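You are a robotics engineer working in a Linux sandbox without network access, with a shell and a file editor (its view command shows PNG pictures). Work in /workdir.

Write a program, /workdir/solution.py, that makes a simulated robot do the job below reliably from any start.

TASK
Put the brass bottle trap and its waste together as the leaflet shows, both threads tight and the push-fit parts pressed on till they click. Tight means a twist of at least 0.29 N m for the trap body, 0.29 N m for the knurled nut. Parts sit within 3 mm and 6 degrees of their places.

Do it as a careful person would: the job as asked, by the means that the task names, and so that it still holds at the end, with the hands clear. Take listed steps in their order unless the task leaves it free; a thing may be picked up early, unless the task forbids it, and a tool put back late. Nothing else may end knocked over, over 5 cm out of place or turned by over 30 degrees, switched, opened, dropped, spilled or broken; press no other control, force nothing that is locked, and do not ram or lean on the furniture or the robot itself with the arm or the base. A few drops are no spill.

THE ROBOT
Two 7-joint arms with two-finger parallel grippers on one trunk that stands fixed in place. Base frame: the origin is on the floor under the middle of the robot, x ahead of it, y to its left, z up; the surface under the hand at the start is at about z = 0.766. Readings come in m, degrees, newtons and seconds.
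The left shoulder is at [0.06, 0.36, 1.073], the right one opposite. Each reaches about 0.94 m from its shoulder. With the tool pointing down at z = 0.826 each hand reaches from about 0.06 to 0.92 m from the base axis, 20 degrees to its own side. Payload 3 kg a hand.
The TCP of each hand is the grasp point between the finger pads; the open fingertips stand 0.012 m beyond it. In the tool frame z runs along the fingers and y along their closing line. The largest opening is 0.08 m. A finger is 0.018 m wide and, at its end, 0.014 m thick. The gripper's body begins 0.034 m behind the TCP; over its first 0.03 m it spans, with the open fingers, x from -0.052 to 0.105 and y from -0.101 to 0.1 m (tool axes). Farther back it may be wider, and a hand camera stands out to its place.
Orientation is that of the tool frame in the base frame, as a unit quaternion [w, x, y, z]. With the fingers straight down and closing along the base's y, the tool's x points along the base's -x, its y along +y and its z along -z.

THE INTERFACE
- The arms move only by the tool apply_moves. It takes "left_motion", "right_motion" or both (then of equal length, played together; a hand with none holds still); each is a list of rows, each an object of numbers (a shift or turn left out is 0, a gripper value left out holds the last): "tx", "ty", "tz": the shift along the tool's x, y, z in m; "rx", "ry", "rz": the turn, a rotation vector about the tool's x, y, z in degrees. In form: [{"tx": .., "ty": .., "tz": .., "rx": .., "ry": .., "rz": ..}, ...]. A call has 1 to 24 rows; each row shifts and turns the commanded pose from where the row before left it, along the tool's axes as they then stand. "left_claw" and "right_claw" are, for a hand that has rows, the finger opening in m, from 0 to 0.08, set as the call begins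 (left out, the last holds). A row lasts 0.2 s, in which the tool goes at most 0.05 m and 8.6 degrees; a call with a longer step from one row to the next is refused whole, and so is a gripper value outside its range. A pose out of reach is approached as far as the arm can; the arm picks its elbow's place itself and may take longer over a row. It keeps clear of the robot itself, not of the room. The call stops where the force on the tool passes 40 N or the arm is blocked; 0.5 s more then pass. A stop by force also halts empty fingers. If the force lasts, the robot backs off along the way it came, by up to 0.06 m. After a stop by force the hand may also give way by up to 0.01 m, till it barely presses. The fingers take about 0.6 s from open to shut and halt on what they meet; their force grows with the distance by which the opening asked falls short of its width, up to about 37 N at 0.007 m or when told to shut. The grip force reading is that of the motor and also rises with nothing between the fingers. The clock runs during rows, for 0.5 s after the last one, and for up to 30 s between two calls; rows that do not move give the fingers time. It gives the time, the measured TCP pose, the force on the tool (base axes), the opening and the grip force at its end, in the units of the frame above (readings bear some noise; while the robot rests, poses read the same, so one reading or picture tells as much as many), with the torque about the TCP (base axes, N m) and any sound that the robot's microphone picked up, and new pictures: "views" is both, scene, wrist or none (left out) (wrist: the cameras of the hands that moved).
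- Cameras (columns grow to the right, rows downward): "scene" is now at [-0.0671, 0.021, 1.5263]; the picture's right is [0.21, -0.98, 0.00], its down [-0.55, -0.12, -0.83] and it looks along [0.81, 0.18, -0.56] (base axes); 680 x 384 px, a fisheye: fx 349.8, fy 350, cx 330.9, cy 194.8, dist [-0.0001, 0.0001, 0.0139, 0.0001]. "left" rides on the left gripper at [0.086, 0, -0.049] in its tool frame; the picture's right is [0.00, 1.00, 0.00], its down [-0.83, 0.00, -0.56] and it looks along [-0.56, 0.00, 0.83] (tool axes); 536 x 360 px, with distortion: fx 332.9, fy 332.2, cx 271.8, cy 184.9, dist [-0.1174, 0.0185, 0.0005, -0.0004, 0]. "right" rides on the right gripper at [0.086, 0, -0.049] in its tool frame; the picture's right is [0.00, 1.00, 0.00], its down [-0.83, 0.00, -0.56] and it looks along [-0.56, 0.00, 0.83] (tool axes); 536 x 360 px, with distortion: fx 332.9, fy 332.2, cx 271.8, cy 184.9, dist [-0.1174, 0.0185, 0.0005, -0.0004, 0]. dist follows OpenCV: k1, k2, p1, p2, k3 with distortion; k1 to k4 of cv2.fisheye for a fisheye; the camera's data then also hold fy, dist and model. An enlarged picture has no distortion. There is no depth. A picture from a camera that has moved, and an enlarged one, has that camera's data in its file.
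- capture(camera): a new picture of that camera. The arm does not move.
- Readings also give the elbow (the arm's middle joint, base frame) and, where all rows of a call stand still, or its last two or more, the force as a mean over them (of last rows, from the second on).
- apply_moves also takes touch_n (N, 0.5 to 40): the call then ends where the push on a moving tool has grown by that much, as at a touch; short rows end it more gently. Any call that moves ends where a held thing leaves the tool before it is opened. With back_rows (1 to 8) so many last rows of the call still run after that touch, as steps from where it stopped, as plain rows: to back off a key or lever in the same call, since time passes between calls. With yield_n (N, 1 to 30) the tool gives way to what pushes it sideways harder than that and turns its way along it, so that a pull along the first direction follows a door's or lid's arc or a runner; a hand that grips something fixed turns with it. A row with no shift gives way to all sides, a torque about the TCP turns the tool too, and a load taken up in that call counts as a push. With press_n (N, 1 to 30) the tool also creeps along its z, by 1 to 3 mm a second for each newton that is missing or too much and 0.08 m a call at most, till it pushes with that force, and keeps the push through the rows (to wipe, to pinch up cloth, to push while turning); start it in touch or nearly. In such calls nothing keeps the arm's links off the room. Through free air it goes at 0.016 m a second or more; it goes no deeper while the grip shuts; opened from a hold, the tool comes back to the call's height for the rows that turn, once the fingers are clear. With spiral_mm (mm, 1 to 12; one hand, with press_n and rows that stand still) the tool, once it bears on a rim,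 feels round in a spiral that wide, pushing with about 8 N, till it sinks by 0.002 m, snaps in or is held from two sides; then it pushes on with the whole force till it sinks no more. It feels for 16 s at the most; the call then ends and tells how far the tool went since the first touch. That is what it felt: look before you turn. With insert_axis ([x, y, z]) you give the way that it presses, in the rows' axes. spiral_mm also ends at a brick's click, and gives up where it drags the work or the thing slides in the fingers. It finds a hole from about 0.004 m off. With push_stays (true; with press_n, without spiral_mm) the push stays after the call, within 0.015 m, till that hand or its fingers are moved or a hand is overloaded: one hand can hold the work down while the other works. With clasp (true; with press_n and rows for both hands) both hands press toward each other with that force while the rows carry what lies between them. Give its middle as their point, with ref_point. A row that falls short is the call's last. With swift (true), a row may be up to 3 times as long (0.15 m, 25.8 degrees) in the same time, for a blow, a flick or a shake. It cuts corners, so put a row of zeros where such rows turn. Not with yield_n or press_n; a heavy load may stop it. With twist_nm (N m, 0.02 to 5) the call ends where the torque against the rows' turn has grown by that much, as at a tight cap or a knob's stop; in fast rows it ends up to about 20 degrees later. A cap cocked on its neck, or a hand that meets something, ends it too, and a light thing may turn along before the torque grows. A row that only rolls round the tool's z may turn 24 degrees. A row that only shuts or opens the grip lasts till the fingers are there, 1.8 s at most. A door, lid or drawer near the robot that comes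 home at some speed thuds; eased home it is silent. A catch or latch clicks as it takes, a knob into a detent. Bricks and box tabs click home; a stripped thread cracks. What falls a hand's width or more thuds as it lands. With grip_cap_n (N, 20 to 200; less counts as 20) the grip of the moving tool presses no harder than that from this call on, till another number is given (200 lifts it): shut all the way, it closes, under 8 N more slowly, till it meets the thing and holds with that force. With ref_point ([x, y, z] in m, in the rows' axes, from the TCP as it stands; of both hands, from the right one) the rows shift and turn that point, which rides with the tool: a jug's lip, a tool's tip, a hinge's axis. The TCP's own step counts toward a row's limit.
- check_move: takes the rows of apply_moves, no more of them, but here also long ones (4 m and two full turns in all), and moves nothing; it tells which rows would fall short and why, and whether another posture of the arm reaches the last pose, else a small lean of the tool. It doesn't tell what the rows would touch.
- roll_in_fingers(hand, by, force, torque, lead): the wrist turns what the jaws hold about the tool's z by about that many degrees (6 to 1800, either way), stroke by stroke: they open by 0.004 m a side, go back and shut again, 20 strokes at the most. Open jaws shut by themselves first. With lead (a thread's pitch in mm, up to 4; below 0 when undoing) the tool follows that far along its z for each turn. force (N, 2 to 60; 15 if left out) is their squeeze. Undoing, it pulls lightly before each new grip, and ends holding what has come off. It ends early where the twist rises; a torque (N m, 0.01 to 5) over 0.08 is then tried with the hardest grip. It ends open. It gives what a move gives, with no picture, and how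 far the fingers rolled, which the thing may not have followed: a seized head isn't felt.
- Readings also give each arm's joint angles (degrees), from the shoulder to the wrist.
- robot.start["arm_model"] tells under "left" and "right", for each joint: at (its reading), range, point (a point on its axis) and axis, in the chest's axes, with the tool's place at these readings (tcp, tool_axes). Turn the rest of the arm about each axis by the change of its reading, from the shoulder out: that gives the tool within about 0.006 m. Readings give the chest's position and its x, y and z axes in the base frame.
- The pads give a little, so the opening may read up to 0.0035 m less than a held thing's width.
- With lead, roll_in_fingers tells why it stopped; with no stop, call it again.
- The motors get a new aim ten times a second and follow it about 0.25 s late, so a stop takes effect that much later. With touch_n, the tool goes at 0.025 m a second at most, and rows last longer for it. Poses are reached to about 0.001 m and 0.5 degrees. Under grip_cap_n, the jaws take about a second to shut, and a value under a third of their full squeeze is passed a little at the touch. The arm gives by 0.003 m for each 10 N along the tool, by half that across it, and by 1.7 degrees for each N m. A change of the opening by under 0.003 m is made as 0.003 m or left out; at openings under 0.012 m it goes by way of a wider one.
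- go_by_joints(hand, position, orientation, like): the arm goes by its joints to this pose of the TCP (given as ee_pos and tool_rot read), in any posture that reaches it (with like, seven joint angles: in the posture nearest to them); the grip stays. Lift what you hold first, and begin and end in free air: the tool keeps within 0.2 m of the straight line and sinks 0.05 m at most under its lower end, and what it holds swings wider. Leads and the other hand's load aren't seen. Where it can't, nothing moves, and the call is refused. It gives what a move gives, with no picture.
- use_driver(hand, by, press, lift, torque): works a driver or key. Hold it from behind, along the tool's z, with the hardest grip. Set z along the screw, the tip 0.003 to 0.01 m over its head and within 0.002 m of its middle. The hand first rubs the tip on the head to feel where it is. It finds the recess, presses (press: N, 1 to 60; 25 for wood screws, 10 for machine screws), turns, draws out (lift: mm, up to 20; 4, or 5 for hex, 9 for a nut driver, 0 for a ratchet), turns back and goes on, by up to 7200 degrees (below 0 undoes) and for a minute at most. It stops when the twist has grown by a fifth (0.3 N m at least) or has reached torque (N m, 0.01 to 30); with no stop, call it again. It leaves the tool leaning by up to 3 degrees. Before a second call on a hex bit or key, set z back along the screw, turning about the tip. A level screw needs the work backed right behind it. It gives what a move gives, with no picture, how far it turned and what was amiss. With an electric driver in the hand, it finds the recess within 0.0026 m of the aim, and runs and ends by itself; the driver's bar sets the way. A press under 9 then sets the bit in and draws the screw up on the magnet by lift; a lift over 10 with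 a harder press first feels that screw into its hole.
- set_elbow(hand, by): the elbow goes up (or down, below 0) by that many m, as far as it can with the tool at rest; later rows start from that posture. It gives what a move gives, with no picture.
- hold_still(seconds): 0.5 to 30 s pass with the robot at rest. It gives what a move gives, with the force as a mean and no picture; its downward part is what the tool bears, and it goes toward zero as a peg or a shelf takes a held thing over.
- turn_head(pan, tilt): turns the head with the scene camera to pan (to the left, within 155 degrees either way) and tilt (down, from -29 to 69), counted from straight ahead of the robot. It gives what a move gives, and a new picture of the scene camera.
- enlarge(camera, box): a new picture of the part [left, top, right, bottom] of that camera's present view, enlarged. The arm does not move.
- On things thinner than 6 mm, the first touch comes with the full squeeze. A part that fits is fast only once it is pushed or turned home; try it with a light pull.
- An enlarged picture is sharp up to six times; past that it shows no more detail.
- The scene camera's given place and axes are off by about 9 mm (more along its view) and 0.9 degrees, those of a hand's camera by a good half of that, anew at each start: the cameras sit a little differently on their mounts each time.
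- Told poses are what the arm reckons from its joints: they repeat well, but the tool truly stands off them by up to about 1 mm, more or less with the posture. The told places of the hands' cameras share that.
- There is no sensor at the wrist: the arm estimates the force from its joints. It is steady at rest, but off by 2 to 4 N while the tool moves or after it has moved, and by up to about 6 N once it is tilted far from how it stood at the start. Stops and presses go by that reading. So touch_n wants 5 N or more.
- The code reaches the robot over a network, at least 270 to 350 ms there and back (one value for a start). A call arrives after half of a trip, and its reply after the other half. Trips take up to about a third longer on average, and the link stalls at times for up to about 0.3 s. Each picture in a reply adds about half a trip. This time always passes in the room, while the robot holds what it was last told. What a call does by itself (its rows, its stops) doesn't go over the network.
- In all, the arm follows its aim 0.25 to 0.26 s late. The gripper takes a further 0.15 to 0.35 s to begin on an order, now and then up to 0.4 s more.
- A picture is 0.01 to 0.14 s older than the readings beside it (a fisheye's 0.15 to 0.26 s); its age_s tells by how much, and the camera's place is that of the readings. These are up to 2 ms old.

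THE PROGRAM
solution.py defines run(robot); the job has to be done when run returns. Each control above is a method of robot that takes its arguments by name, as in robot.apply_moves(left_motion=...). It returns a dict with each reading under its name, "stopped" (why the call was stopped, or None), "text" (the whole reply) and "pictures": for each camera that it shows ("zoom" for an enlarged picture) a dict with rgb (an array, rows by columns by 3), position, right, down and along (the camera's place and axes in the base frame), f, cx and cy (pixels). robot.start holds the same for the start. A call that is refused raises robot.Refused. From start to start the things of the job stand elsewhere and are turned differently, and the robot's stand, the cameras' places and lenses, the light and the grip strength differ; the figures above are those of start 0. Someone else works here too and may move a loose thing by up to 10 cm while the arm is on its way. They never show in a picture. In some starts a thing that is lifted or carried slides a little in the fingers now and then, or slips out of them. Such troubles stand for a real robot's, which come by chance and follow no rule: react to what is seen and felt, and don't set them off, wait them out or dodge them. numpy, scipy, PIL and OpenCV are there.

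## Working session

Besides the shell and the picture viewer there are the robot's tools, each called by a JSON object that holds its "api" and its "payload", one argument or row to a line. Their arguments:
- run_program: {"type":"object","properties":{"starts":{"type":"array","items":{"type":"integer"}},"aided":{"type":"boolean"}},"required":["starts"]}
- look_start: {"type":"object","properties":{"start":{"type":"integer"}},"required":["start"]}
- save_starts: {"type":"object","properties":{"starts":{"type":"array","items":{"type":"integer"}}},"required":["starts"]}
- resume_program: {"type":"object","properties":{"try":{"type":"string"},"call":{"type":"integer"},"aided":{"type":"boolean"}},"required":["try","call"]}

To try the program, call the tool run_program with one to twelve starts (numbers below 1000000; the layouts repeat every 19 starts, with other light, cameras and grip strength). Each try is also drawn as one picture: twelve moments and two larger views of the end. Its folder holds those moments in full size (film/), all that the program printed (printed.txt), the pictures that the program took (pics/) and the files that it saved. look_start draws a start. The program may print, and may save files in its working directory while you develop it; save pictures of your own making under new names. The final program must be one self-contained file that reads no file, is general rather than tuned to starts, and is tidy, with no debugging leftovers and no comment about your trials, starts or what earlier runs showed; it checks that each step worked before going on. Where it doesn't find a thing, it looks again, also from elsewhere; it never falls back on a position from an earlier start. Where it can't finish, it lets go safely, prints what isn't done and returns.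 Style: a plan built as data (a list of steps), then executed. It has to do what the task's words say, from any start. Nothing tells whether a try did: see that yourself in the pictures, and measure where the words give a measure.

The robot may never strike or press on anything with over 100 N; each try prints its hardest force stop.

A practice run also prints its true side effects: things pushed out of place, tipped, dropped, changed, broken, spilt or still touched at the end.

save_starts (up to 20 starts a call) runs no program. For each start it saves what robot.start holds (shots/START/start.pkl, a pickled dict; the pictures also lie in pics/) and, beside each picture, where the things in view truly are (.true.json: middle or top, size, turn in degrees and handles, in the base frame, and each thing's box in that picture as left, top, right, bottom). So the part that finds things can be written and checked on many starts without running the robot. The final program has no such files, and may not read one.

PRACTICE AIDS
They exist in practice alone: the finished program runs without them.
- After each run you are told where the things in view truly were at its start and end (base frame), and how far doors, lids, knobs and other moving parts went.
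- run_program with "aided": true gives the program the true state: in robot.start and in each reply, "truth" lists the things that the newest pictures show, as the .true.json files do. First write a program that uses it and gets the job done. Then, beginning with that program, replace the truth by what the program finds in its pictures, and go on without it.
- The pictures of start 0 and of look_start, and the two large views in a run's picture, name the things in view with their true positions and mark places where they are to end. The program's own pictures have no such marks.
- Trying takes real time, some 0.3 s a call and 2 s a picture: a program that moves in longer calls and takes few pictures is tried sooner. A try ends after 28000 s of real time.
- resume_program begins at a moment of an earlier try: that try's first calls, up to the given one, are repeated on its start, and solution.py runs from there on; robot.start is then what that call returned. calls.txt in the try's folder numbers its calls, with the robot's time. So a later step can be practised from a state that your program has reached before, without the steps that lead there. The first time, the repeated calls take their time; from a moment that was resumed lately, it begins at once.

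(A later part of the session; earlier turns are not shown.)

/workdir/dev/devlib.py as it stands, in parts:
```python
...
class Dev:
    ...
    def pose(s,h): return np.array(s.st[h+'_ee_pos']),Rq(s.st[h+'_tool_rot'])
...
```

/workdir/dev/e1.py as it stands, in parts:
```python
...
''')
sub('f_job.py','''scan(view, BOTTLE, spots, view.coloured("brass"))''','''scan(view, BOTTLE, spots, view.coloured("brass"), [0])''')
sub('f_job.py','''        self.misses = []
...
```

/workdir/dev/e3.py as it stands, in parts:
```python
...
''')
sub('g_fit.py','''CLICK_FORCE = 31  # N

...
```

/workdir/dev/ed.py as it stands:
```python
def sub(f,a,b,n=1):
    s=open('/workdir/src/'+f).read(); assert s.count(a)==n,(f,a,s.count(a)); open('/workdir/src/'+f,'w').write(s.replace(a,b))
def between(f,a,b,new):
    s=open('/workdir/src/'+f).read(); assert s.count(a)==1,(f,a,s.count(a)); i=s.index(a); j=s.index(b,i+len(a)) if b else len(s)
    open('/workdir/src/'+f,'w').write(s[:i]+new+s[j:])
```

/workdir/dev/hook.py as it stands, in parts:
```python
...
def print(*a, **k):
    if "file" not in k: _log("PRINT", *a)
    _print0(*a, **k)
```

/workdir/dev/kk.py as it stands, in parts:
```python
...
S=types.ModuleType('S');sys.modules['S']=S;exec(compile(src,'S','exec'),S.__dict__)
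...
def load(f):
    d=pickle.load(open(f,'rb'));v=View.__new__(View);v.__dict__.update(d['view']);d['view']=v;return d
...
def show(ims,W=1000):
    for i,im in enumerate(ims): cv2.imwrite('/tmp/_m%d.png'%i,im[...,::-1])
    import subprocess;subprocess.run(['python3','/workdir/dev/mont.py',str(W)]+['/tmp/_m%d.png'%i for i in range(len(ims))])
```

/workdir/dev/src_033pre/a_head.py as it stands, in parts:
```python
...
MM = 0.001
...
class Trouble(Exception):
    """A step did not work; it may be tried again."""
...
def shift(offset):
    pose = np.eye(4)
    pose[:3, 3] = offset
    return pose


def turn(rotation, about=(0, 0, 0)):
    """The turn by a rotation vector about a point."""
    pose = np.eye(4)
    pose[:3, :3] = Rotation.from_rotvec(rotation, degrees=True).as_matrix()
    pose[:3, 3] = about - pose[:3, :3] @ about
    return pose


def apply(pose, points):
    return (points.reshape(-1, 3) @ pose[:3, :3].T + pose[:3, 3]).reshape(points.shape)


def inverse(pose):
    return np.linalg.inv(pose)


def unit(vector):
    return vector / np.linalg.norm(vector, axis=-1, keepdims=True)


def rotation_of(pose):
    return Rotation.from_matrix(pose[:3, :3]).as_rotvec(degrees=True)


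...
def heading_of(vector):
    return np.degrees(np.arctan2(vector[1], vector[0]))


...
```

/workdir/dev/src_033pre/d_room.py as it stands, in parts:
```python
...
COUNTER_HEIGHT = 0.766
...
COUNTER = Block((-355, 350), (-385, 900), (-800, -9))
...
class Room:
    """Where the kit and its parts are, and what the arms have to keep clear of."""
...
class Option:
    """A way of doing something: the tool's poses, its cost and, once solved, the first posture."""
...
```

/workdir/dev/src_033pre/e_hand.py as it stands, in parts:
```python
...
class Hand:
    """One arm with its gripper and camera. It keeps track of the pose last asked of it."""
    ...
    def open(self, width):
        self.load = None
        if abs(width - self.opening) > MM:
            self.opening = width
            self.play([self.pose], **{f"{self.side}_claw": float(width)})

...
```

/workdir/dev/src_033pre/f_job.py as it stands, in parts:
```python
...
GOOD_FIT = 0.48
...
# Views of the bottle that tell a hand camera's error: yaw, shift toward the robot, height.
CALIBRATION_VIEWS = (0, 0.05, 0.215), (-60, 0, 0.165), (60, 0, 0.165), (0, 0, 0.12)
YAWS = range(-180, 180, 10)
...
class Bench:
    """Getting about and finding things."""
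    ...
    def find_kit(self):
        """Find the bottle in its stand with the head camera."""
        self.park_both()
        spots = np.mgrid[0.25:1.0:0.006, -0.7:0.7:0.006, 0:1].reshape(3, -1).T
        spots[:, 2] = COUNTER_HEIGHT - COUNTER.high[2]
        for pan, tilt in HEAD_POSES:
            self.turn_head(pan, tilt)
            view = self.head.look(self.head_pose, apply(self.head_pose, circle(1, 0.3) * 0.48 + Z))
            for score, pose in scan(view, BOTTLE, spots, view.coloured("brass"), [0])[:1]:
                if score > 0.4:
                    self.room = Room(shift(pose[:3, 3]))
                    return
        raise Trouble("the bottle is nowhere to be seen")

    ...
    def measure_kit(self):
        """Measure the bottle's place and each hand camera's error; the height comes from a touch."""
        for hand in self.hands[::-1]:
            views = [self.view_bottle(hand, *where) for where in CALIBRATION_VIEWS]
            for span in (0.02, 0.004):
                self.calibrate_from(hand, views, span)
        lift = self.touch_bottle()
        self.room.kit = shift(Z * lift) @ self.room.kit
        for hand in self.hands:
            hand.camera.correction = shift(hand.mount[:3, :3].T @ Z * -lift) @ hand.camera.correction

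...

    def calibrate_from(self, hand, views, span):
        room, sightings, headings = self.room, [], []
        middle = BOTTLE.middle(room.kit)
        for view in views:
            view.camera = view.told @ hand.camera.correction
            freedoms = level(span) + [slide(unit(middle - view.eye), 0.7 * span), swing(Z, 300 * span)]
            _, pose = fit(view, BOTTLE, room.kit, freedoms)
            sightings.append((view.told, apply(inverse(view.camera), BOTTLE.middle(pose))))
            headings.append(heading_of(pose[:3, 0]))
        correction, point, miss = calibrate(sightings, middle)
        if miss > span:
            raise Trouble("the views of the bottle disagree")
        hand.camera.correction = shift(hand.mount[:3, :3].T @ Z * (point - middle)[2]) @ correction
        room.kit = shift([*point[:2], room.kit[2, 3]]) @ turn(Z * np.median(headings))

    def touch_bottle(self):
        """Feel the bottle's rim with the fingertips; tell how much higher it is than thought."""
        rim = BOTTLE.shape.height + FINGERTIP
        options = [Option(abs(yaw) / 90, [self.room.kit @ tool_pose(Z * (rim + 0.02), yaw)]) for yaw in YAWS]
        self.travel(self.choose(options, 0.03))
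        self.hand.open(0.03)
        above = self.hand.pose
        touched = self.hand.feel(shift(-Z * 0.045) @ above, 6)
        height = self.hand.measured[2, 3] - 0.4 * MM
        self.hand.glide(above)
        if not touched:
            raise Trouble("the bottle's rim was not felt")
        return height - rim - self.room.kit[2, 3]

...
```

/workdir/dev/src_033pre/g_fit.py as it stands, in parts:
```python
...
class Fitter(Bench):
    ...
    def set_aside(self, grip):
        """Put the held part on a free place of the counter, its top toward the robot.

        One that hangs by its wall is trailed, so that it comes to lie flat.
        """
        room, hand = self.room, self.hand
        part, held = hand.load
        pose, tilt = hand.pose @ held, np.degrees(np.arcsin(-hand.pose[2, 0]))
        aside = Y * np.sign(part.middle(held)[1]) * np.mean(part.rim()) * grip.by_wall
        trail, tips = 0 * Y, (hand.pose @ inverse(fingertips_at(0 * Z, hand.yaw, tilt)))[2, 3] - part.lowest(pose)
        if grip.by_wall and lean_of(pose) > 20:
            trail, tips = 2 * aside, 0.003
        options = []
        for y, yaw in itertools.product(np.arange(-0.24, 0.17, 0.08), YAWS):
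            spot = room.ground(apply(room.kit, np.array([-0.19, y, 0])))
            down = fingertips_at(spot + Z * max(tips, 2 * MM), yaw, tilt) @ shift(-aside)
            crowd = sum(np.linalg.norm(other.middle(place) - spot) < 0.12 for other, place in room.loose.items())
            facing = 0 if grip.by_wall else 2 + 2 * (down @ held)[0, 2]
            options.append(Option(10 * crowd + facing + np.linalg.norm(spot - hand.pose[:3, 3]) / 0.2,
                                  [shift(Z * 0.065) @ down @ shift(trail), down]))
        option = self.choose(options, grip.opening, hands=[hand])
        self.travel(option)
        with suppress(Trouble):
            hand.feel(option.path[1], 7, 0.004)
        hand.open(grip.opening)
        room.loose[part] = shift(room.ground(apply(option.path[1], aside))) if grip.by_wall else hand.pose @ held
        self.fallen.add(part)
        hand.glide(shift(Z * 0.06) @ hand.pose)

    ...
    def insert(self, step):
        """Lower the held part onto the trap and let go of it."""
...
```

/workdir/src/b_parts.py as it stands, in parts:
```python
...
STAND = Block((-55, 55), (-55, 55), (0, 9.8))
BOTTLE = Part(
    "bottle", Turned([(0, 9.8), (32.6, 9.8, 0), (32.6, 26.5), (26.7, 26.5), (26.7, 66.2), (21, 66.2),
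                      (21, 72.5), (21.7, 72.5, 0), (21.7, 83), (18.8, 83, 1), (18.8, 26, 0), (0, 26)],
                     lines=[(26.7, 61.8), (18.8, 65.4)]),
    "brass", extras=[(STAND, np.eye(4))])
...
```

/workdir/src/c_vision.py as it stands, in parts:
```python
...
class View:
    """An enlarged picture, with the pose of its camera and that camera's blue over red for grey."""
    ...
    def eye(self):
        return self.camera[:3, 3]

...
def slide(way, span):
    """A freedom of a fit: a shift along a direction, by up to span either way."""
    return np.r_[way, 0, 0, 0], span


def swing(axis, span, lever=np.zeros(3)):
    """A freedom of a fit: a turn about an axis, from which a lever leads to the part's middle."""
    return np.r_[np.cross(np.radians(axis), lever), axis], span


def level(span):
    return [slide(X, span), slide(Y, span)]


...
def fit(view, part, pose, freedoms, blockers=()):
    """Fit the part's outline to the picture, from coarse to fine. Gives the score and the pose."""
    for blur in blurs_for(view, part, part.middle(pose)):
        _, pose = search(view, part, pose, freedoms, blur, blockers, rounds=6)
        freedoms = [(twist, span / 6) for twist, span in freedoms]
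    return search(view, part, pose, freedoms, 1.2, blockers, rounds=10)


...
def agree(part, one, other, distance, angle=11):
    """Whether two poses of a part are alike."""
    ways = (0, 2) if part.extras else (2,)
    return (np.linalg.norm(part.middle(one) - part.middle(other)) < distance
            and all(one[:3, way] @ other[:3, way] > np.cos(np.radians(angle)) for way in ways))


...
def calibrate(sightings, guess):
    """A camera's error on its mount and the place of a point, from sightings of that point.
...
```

View /workdir/pics/s.png

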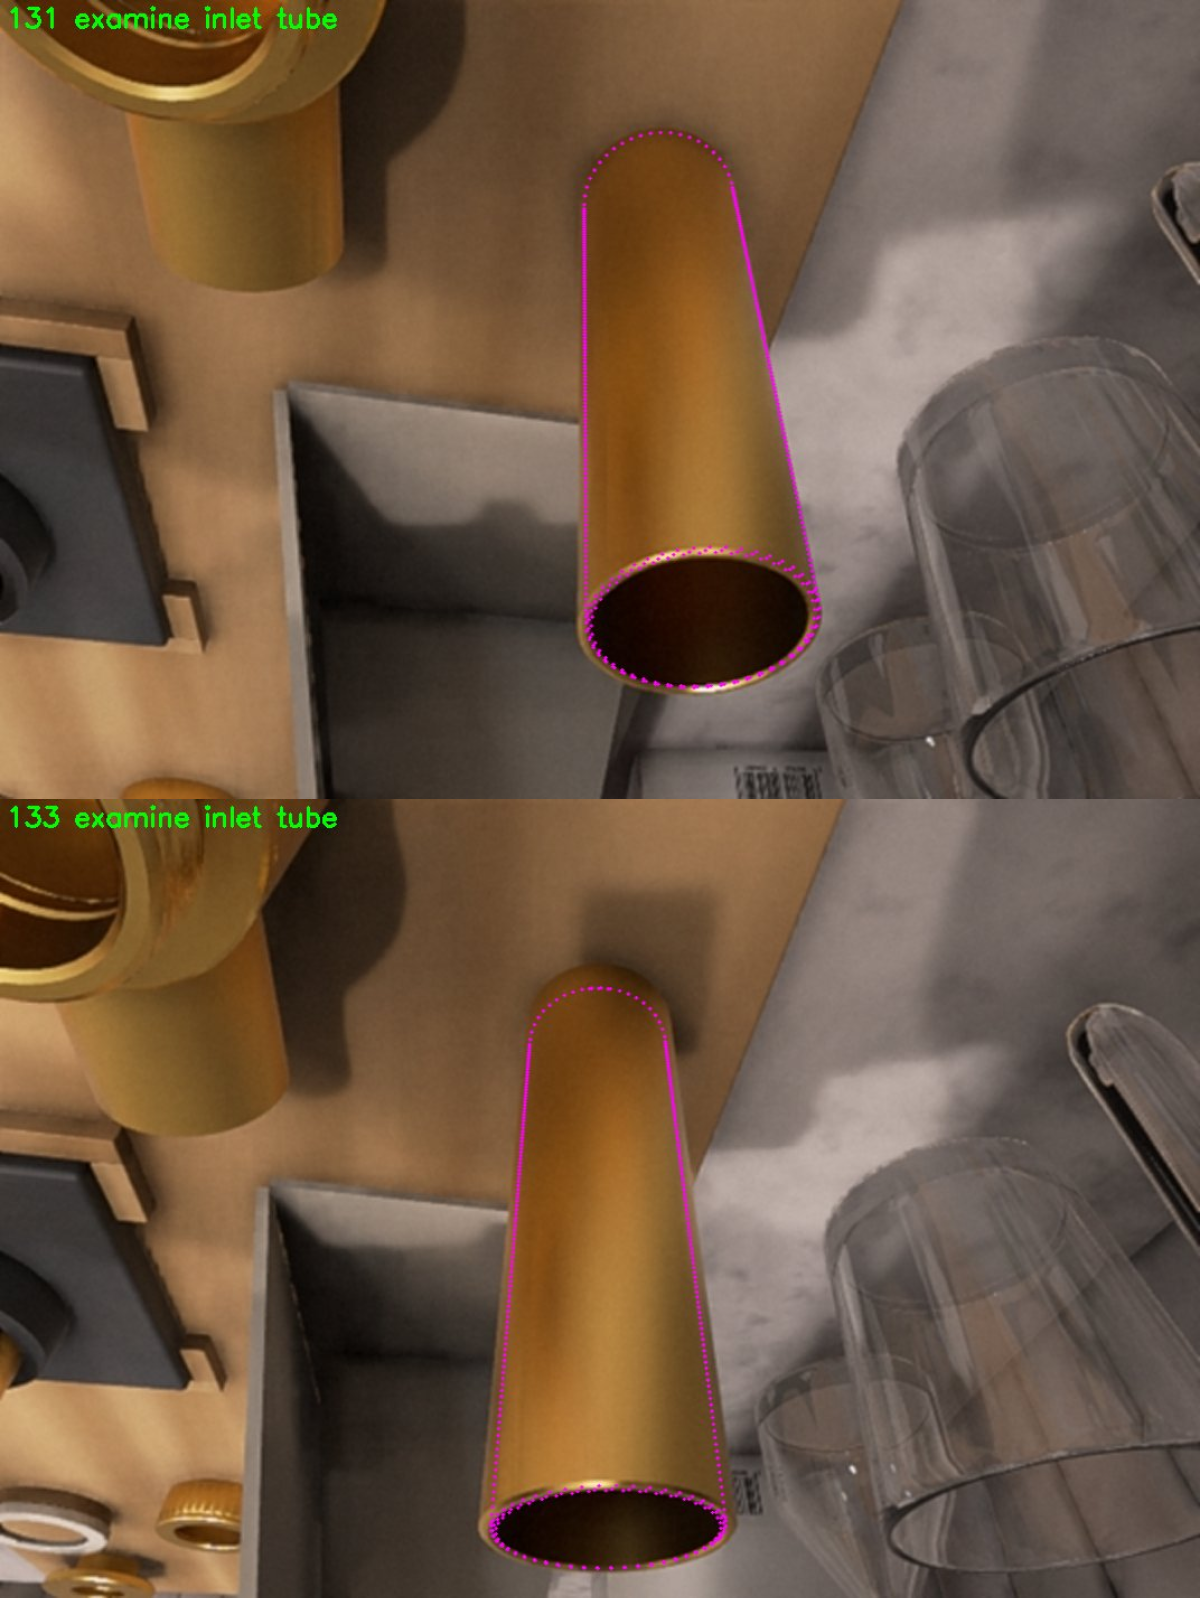

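```bash
cd /workdir; ls runs/033_start305/pics | head -20; awk '$1>=0 && $1<=29' runs/033_start305/log.txt | cut -c1-200; grep -h "CAL" runs/0[23]*/log.txt | awk '{print $4,$5,$6,$7,$8}' | sort -k5 -n | awk '{m=$2; for(i=3;i<=5;i++) if($i<m)m=$i; print m, $0}' | sort -n | head -12
```

```text
000_left.json
000_left.png
000_right.json
000_right.png
000_scene.json
000_scene.png
004_scene.json
004_scene.png
005_zoom.json
005_zoom.png
009_zoom.json
009_zoom.png
012_zoom.json
012_zoom.png
014_zoom.json
014_zoom.png
017_zoom.json
017_zoom.png
024_zoom.json
024_zoom.png
   0     0 ===== 0 find the bottle cpu 1 real 0
   1     3     apply l 9  [ 330.5  410.1 1080.3] y0.0 l0.0 F [-2.1, -0.4, 0.1] M [0.15, -0.37, 0.02] w79.9 q [ -4 -53  -6 161  -5  72  -6]  
   2     7     apply r 8  [ 330.9 -410.  1079.7] y0.0 l0.0 F [-0.2, -0.5, -0.3] M [0.23, 0.02, -0.1] w79.9 q [ -1 -54  -8 161  -7  72  -4]  
   4     8 ===== 1 measure the bottle's place cpu 8 real 17
   5    19     go_by r 0  [ 498.  -239.7 1078.5] y-1.9 l14.4 F [0.3, -0.8, 0.5] M [0.3, 0.0, -0.16] w79.9 q [  5 -15  14 134 -12  64  26]  
   6    21     go_by r 0  [505.2  83.9 980.3] y-0.1 l0.3 F [0.3, -2.1, 0.2] M [0.32, -0.21, -0.01] w79.9 q [ 13  23  35 106 -16  56  55]  
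   8    24     go_by r 0  [590.   76.2 930.1] y-40.1 l0.4 F [0.0, -0.8, 0.5] M [0.0, -0.01, 0.05] w79.9 q [29 33 12 93 -8 55 84]  
  10    28     go_by r 0  [590.9  76.6 930.1] y59.9 l0.2 F [-0.4, -0.2, 0.8] M [0.15, -0.07, 0.06] w79.9 q [ 30  33  11  93  -7  54 -16]  
  12    32     go_by r 0  [590.3  76.8 885.2] y0.1 l0.1 F [-0.4, -1.4, 0.0] M [0.21, -0.15, 0.11] w79.9 q [33 36  7 94 -6 50 43]  
  13    32 CAL right 0.62 0.65 0.67 0.68 kit [583.29  74.81 765.2 ] -0.01 [-2.14 -7.34  5.08] [-0.33  0.05 -0.05] TRUE [0.583, 0.075, 0.816] yaw -90.0 tilt 0 z [0.775, 0.858]
  13    32 CAL right 0.62 0.65 0.66 0.67 kit [583.31  74.68 765.2 ] -0.02 [-2.23 -7.07  5.05] [-0.31  0.03  0.1 ] TRUE [0.583, 0.075, 0.816] yaw -90.0 tilt 0 z [0.775, 0.858]
  14    38     go_by r 0  [ 543.  -241.  1077.2] y-0.8 l5.4 F [0.3, -1.3, 0.3] M [0.27, 0.06, -0.15] w79.9 q [ 17  -9  -1 128  -7  61  20]  
  15    40     go_by r 0  [ 329.7 -409.9 1080.2] y-0.2 l0.2 F [0.6, -0.5, 0.0] M [0.18, 0.02, -0.13] w79.9 q [  0 -54  -9 161  -7  72  -3]  
  16    43     go_by l 0  [ 470.4  300.9 1067.3] y2.4 l9.3 F [-0.8, -0.3, -0.4] M [0.09, -0.22, -0.06] w79.9 q [  0 -23  11 143  -6  61  15]  
  17    46     go_by l 0  [532.8  75.2 980.1] y0.0 l0.2 F [0.2, -0.7, 0.4] M [0.05, -0.09, -0.08] w79.9 q [  1   8  31 124  -5  49  35]  
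  19    49     go_by l 0  [595.6  80.4 930.2] y-60.0 l0.3 F [-1.6, -1.1, -0.7] M [0.14, -0.27, 0.05] w79.9 q [  4  21  25 114 -12  47 -25]  
  21    55     go_by l 0  [596.8  79.5 929.5] y59.9 l0.1 F [-1.1, -0.5, -0.4] M [0.1, -0.09, 0.01] w79.9 q [ 24  20   4 114  -2  46  89]  
  23    58     go_by l 0  [596.7  79.3 884.7] y-0.2 l0.3 F [-1.2, -0.6, 0.4] M [0.12, -0.24, 0.04] w79.9 q [ 26  24   2 115  -1  41  28]  
  24    58 CAL left 0.62 0.62 0.43 0.26 kit [581.25  77.15 765.2 ] 0.49 [ 4.75 -3.72 19.63] [ 1.98 -0.47 -4.58] TRUE [0.583, 0.075, 0.816] yaw -90.0 tilt 0 z [0.775, 0.858]
  24    58 CAL left 0.50 0.46 0.48 0.38 kit [583.85  75.73 765.2 ] 2.67 [ -3.71 -11.36  26.26] [-0.36  0.74  0.53] TRUE [0.583, 0.075, 0.816] yaw -90.0 tilt 0 z [0.775, 0.858]
  25    63     go_by l 0  [583.9  75.9 879.8] y2.7 l0.2 F [-1.9, -0.8, -0.3] M [0.1, -0.23, -0.05] w79.9 q [ 27  23   2 117  -1  40  32]  
  26    65     apply l 1 {'_claw': 0.03} [583.7  75.7 879.8] y2.6 l0.3 F [-1.6, -0.7, -0.2] M [0.13, -0.22, -0.12] w30.4 q [ 27  23   2 117  -1  40  32]  
  27    67     apply l 23 {'touch_n': 6} [583.6  75.4 870.3] y2.6 l0.3 F [-1.8, -0.1, -0.1] M [0.05, -0.15, 0.02] w30.4 q [ 27  24   2 117  -1  38  32] stopped in row 8 (left hand): the force on the t
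  28    69     apply l 18 {'touch_n': 6} [583.6  75.2 870.3] y2.6 l0.3 F [-2.0, -0.1, -0.1] M [-0.02, -0.13, 0.05] w30.4 q [ 27  24   2 117  -1  38  32] stopped in row 3 (left hand): the force on the 
  29    70     apply l 1  [583.5  75.7 880.1] y2.6 l0.2 F [-1.7, -0.6, -1.1] M [0.16, -0.23, -0.01] w30.4 q [ 27  23   2 117  -1  40  32]  
  29    70 TOUCH lift 9.7
  29    70 ===== 2 find the parts cpu 18 real 105
0.26 left 0.62 0.62 0.43 0.26
0.38 left 0.50 0.46 0.48 0.38
0.56 left 0.59 0.56 0.59 0.60
0.56 left 0.59 0.56 0.62 0.61
0.57 left 0.57 0.57 0.58 0.61
0.57 left 0.57 0.58 0.62 0.61
0.57 left 0.57 0.58 0.63 0.63
0.57 left 0.57 0.59 0.59 0.62
0.57 left 0.57 0.61 0.66 0.65
0.57 left 0.60 0.57 0.59 0.61
0.57 left 0.62 0.57 0.62 0.63
0.57 left 0.64 0.57 0.63 0.65
```

```bash
cd /workdir; grep -h "TOUCH" runs/03*/log.txt | awk '{printf "%s ", $5}'; echo; grep -h "CAL" runs/03*/log.txt | awk 'NR%2==0' | sed 's/.*kit//; s/TRUE.*//' | cut -c25-100 | head -40; cat runs/033_start305/pics/024_zoom.json; ls runs/033_start305/pics | grep zoom.png | head -12; ls runs | wc -l; du -sh runs; df -h /workdir | tail -1
```

```text
9.5 9.9 10.3 9.6 9.6 9.4 9.9 10.1 9.6 9.7 9.4 10.4 9.6 9.2 10.0 10.6 9.7 8.6 
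0.26 [-1.13 -5.67 14.88] [-0.63  0.86  0.04] 
-0.43 [ -2.04 -10.97  13.5 ] [-0.43  0.58  0.27] 
0.01 [-6.22 -0.19 15.71] [-0.15  0.04 -0.13] 
0.65 [-0.66 -8.38  0.77] [-0.97 -0.56  0.31] 
-0.56 [-3.01 -6.91 10.61] [-0.17  0.04 -0.46] 
0.36 [-2.17 -3.26  2.02] [0.03 0.08 0.2 ] 
-0.00 [-2.66 -6.44  0.05] [-0.53 -0.22 -0.05] 
9 [-2.24 -4.97 19.44] [-0.25 -0.16 -0.09] 
0.38 [ 2.67 -1.95  5.63] [ 0.19  0.43 -0.15] 
0.61 [-0.62 -6.64  7.7 ] [-0.99  0.15  0.39] 
-0.15 [-5.81 -6.39  1.92] [-0.45  0.32 -0.03] 
0.36 [ 0.56 -8.78  5.85] [-0.21 -0.12  0.01] 
0.39 [-1.2  -6.77  7.35] [-0.01 -0.12 -0.17] 
-0.02 [-4.98 -4.03  1.95] [-0.24  0.16 -0.01] 
0.56 [-2.92 -8.23 14.74] [-0.4   0.36  0.09] 
0.21 [-1.16 -5.5  18.54] [-0.26 -0.05 -0.12] 
0.02 [-1.33 -9.43  4.23] [0.09 0.09 0.12] 
-0.03 [-4.02  1.57  2.97] [ 0.97 -0.23 -0.57] 
-0.34 [ 0.35 -6.44  6.53] [-0.72  0.4  -0.41] 
0.97 [ 2.33 -7.92  6.8 ] [-0.15 -0.27 -0.19] 
-0.87 [ 0.61 -6.92  3.85] [-0.6   0.13  0.22] 
-0.12 [-0.44 -7.17  7.98] [ 0.28  0.62 -0.22] 
34 [-5.7  -5.16 13.7 ] [-0.69  0.06 -0.32] 
0.04 [-2.09 -3.1  10.43] [-0.2  -0.14  0.2 ] 
-0.57 [ 1.45 -1.62  2.77] [-0.12  0.32 -0.14] 
-0.30 [-5.37 -2.52 17.27] [0.03 0.21 0.11] 
-0.25 [-3.22 -0.75 19.05] [-0.19  0.46  0.43] 
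0.06 [ 7.6  -3.49  7.53] [-0.9  -0.57 -0.13] 
-0.03 [ 0.57 -0.78  9.92] [-0.92 -0.42 -0.21] 
0.49 [ 5.49 -6.7  23.65] [-0.31 -0.51 -0.41] 
-0.11 [-1.97 -3.04 16.87] [0.23 0.   0.51] 
0.65 [-4.11 -4.17  3.48] [-0.06  0.42  0.15] 
-0.02 [-2.23 -7.07  5.05] [-0.31  0.03  0.1 ] 
2.67 [ -3.71 -11.36  26.26] [-0.36  0.74  0.53] 
0.12 [ 3.77 -5.78 -2.08] [0.05 0.41 0.28] 
0.12 [ 0.31 -5.37 17.26] [-0.38 -0.61  0.  ] 
{"position": [0.448, 0.0756, 1.0292], "right": [0.0, 1.0, -0.0031], "down": [0.8274, 0.0016, 0.5616], "along": [0.5616, -0.0026, -0.8274], "f": 392.9, "cx": 267.4, "cy": 199.5, "age_s": 0.1}005_zoom.png
009_zoom.png
012_zoom.png
014_zoom.png
017_zoom.png
024_zoom.png
027_zoom.png
030_zoom.png
032_zoom.png
044_zoom.png
045_zoom.png
046_zoom.png
122
6.3G	runs
/dev/vda        252G  8.0G   74G  10% /
```

```bash
cd /workdir; cat > /tmp/e4.py <<'EOF'
import sys; sys.path.insert(0,'/workdir/dev')
from ed import *
sub('f_job.py','spots[:, 2] = COUNTER_HEIGHT - COUNTER.high[2]','spots[:, 2] = COUNTER_HEIGHT - COUNTER.high[2] + STAND.high[2]')
sub('f_job.py','(0, 0.05, 0.215), (-60, 0, 0.165), (60, 0, 0.165), (0, 0, 0.12)','(0, 0.05, 0.205), (-60, 0, 0.155), (60, 0, 0.155), (0, 0, 0.112)')
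sub('f_job.py','''            for span in (0.02, 0.004):
                self.calibrate_from(hand, views, span)
''','''            self.calibrate_from(hand, views, 0.025)
            if not any(self.calibrate_from(hand, views, span) for span in (0.008, 0.025, 0.008)):
                hand.camera.correction = np.eye(4)
                raise Trouble("the views of the bottle disagree")
''')
between('f_job.py','    def calibrate_from(','    def touch_bottle','''    def calibrate_from(self, hand, views, span):
        """Set a hand camera's error by the views that fit. Tells whether all of them do, and agree."""
        room, fits = self.room, []
        middle = BOTTLE.middle(room.kit)
        for view in views:
            view.camera = view.told @ hand.camera.correction
            freedoms = level(span) + [slide(unit(middle - view.eye), 0.7 * span), swing(Z, 250 * span)]
            fits.append((view, *fit(view, BOTTLE, room.kit, freedoms)))
        good = [(view, pose) for view, score, pose in fits if score > GOOD_FIT + 0.03]
        if not good:
            return False
        sightings = [(view.told, apply(inverse(view.camera), BOTTLE.middle(pose))) for view, pose in good]
        correction, point, miss = calibrate(sightings, middle)
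        hand.camera.correction = shift(hand.mount[:3, :3].T @ Z * (point - middle)[2]) @ correction
        heading = np.median([heading_of(pose[:3, 0]) for _, pose in good])
        room.kit = shift([*point[:2], room.kit[2, 3]]) @ turn(Z * heading)
        return len(good) == len(views) and miss < 1.5 * MM

''')
sub('g_fit.py','''            crowd = sum(np.linalg.norm(other.middle(place) - spot) < 0.12 for other, place in room.loose.items())
''','''            crowd = sum(max(0, 0.13 - np.linalg.norm(other.middle(place) - spot)) for other, place in room.loose.items())
''')
sub('g_fit.py','Option(10 * crowd + facing','Option(crowd / 0.004 + facing')
EOF
python3 /tmp/e4.py; cat > dev/t_cal.py <<'EOF'
from kk import *
import sys,time,json,re,os
cv2.setNumThreads(1)
extra=float(sys.argv[1]); rng=np.random.default_rng(int(sys.argv[2]))
for run in sys.argv[3:]:
    log=open(run+'/log.txt').read(); ms=re.findall(r'CAL (\w+) .* kit \[([^\]]*)\] (\S+)',log)
    st=pickle.load(open(run+'/start.pkl','rb'))
    zs=sorted(glob.glob(run+'/pics/*_zoom.json'))[1:9]
    true=np.array(ms[1][1].split(),float)*1e-3; true[2]=.775
    b=Bench.__new__(Bench); b.room=Room(shift(true+np.r_[rng.normal(0,.01,2),0])); out=[]
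    for side,fs in ('right',zs[:4]),('left',zs[4:]):
        h=Hand(types.SimpleNamespace(start=st),side,[]); err=shift(rng.normal(0,extra*1e-3,3)*[1,1,1.5])@turn(rng.normal(0,extra/10,3)); vs=[]
        for f in fs:
            p=json.load(open(f)); p['rgb']=cv2.imread(f[:-4]+'png')[...,::-1].copy(); v=View(p,np.eye(4),h.camera.grey); v.told=v.camera=v.told@err; vs.append(v)
        t0=time.time(); s0,b.room.kit=fit(vs[0],BOTTLE,b.room.kit,level(.05))
        rec=[]; f0=S.fit; c0=S.calibrate
        def f1(*a): r=f0(*a); rec.append('%.2f'%r[0]); return r
        def c1(*a): r=c0(*a); rec.append('m%.1f|'%(r[2]*1e3)); return r
        S.fit,S.calibrate=f1,c1
        b.calibrate_from(h,vs,.025); ok=any(b.calibrate_from(h,vs,sp) for sp in (.008,.025,.008))
        S.fit,S.calibrate=f0,c0
        c=err@h.camera.correction
        print(run[-12:],side[0],'OK ' if ok else 'BAD','%.2f'%s0,' '.join(rec),'kit',((b.room.kit[:2,3]-true[:2])*1e3).round(1),'%.1f'%heading_of(b.room.kit[:3,0]),(c[:3,3]*1e3).round(1),rotation_of(c).round(1),'%.0fs'%(time.time()-t0),flush=True)
EOF
cd dev; (timeout 280 python3 t_cal.py 0 1 ../runs/033_start305 ../runs/033_start310 ../runs/032_start30[0-4] > /tmp/c1.txt 2>&1 &) ; timeout 280 python3 t_cal.py 4 2 ../runs/033_start305 ../runs/031_start22[1-6] > /tmp/c2.txt 2>&1; sleep 5; cat /tmp/c1.txt; echo; cat /tmp/c2.txt
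```

```text
033_start305 r OK  0.59 0.62 0.66 0.66 0.67 m0.4| 0.62 0.65 0.67 0.67 m0.6| kit [ 0. -0.] -0.0 [-2.2 -1.4 -3. ] [-0.3  0.   0.1] 4s
033_start305 l OK  0.43 0.62 0.62 0.64 0.63 m0.2| 0.63 0.62 0.65 0.66 m0.2| kit [0.7 0.8] 0.2 [-1.2 -5.6 23.8] [-0.8  0.5  0.3] 4s
033_start310 r OK  0.56 0.62 0.63 0.65 0.65 m0.2| 0.62 0.63 0.66 0.65 m0.2| kit [0. 0.] 0.2 [  3.8  -0.2 -10.2] [0.1 0.4 0.3] 4s
033_start310 l OK  0.56 0.61 0.60 0.65 0.64 m0.3| 0.62 0.60 0.66 0.66 m0.2| kit [-1.4 -1.5] 0.2 [ 0.3 -0.   9.1] [-0.4 -0.6 -0. ] 4s
032_start300 r OK  0.64 0.63 0.61 0.64 0.64 m0.3| 0.62 0.60 0.62 0.63 m0.9| kit [-0. -0.] -0.0 [-1.4 -4.  -3.9] [0.1 0.1 0.1] 4s
032_start300 l OK  0.60 0.62 0.61 0.63 0.65 m1.4| 0.60 0.62 0.62 0.65 m1.1| kit [-0.1  0. ] 0.5 [-3.9  6.7 -5.3] [ 0.9 -0.2 -0.8] 4s
032_start301 r OK  0.61 0.63 0.67 0.67 0.66 m0.2| 0.63 0.65 0.67 0.66 m0.2| kit [-0. -0.] -0.3 [ 0.4 -1.  -1.6] [-0.7  0.4 -0.3] 4s
032_start301 l OK  0.61 0.62 0.62 0.65 0.66 m0.1| 0.62 0.60 0.63 0.64 m0.2| kit [-2.  -0.7] 0.8 [ 2.1 -2.5 -1.2] [-0.2 -0.2 -0.3] 4s
032_start302 r OK  0.59 0.60 0.65 0.66 0.65 m0.2| 0.60 0.64 0.66 0.64 m0.5| kit [ 0. -0.] -1.1 [ 0.8 -1.6 -4.5] [-0.7  0.1  0.2] 4s
032_start302 l OK  0.63 0.63 0.63 0.66 0.66 m0.2| 0.63 0.64 0.68 0.68 m0.2| kit [-1.2 -1.3] -0.3 [-0.6 -1.5 -0.4] [ 0.3  0.7 -0.2] 4s
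032_start303 r OK  0.59 0.61 0.62 0.64 0.63 m0.1| 0.60 0.61 0.64 0.63 m0.2| kit [-0.  0.] -0.6 [-5.7  0.3  5.7] [-0.7  0.1 -0.3] 4s
032_start303 l OK  0.65 0.65 0.63 0.66 0.66 m0.2| 0.64 0.62 0.66 0.66 m0.2| kit [ 1.3 -0.8] 0.1 [-2.   2.4  2.3] [-0.2 -0.2  0.2] 4s
032_start304 r OK  0.57 0.62 0.63 0.65 0.66 m0.1| 0.62 0.63 0.64 0.65 m0.2| kit [ 0. -0.] -0.6 [ 1.4  3.9 -5.4] [-0.1  0.3 -0.1] 4s
032_start304 l OK  0.55 0.59 0.57 0.59 0.61 m0.3| 0.60 0.57 0.59 0.60 m0.3| kit [-2.  -1.1] -0.3 [-5.3  3.   9.2] [0.  0.2 0.1] 4s

033_start305 r OK  0.37 0.62 0.66 0.67 0.67 m0.4| 0.62 0.65 0.67 0.67 m0.7| kit [-0.1 -0. ] -0.1 [-2.4 -1.5 -2.9] [-0.3  0.1  0.2] 5s
033_start305 l OK  0.50 0.62 0.60 0.62 0.59 m0.2| 0.63 0.62 0.65 0.66 m0.2| kit [0.7 0.7] 0.5 [-1.4 -5.5 23.7] [-0.8  0.5  0.1] 5s
031_start221 r OK  0.57 0.56 0.59 0.60 0.64 m0.8| 0.59 0.60 0.61 0.64 m0.3| kit [-0.  0.] 0.5 [-0.9 -0.3  7. ] [-0.6  0.8 -0. ] 4s
031_start221 l OK  0.57 0.62 0.62 0.64 0.66 m0.7| 0.64 0.60 0.64 0.66 m0.3| kit [-0.8 -1.9] -0.2 [-2.1 -5.6  5.4] [-0.5  0.6 -0.2] 4s
031_start222 r OK  0.60 0.60 0.64 0.64 0.65 m0.2| 0.60 0.63 0.63 0.64 m0.4| kit [0.1 0. ] -0.1 [-6.8  7.2  7.4] [ 0.5  0.3 -0.4] 4s
031_start222 l OK  0.59 0.59 0.60 0.62 0.63 m0.3| 0.58 0.55 0.61 0.64 m1.0| kit [0.4 1.3] -0.4 [-0.7 -3.2 -8.3] [-0.9 -0.7  1.4] 4s
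031_start223 r OK  0.54 0.58 0.60 0.60 0.62 m0.3| 0.58 0.58 0.60 0.61 m0.5| kit [ 0.1 -0.1] -1.0 [-3.6  0.7  2.2] [ 0.6  0.2 -0.2] 4s
031_start223 l OK  0.49 0.61 0.59 0.62 0.62 m0.2| 0.61 0.58 0.61 0.62 m0.8| kit [-0.1  0.2] 0.1 [-2.2  2.5 -6.1] [0.1 0.  0.5] 4s
031_start224 r OK  0.49 0.64 0.61 0.63 0.63 m0.2| 0.63 0.60 0.62 0.63 m0.1| kit [-0.  0.] -0.1 [-2.3 -0.9 -8.2] [-0.5 -0.3 -0. ] 4s
031_start224 l OK  0.47 0.63 0.56 0.61 0.61 m0.2| 0.63 0.61 0.65 0.67 m0.2| kit [ 0.5 -1.3] -0.0 [-2.1  0.8 11.3] [-0.3 -0.1 -0.3] 4s
031_start225 r OK  0.61 0.61 0.60 0.63 0.64 m0.4| 0.61 0.60 0.63 0.63 m0.4| kit [-0.1  0.1] -0.3 [ 3.5  1.2 -2.5] [-0.6  0.2  0.2] 4s
031_start225 l OK  0.62 0.61 0.61 0.63 0.66 m0.1| 0.61 0.60 0.62 0.66 m0.2| kit [1.1 1.1] 0.4 [-0.6 -1.1 -0.4] [-1.   0.2  0.4] 3s
031_start226 r OK  0.53 0.61 0.63 0.63 0.65 m0.5| 0.62 0.62 0.62 0.65 m0.2| kit [ 0. -0.] 0.0 [-5.9 -0.5 -5.8] [-0.3  0.3 -0.1] 4s
031_start226 l OK  0.64 0.65 0.63 0.63 0.67 m0.4| 0.63 0.63 0.62 0.67 m0.2| kit [-0.9 -0.3] 0.4 [ 0.6 -3.4 -2.3] [-0.3 -0.1 -0.2] 4s
```

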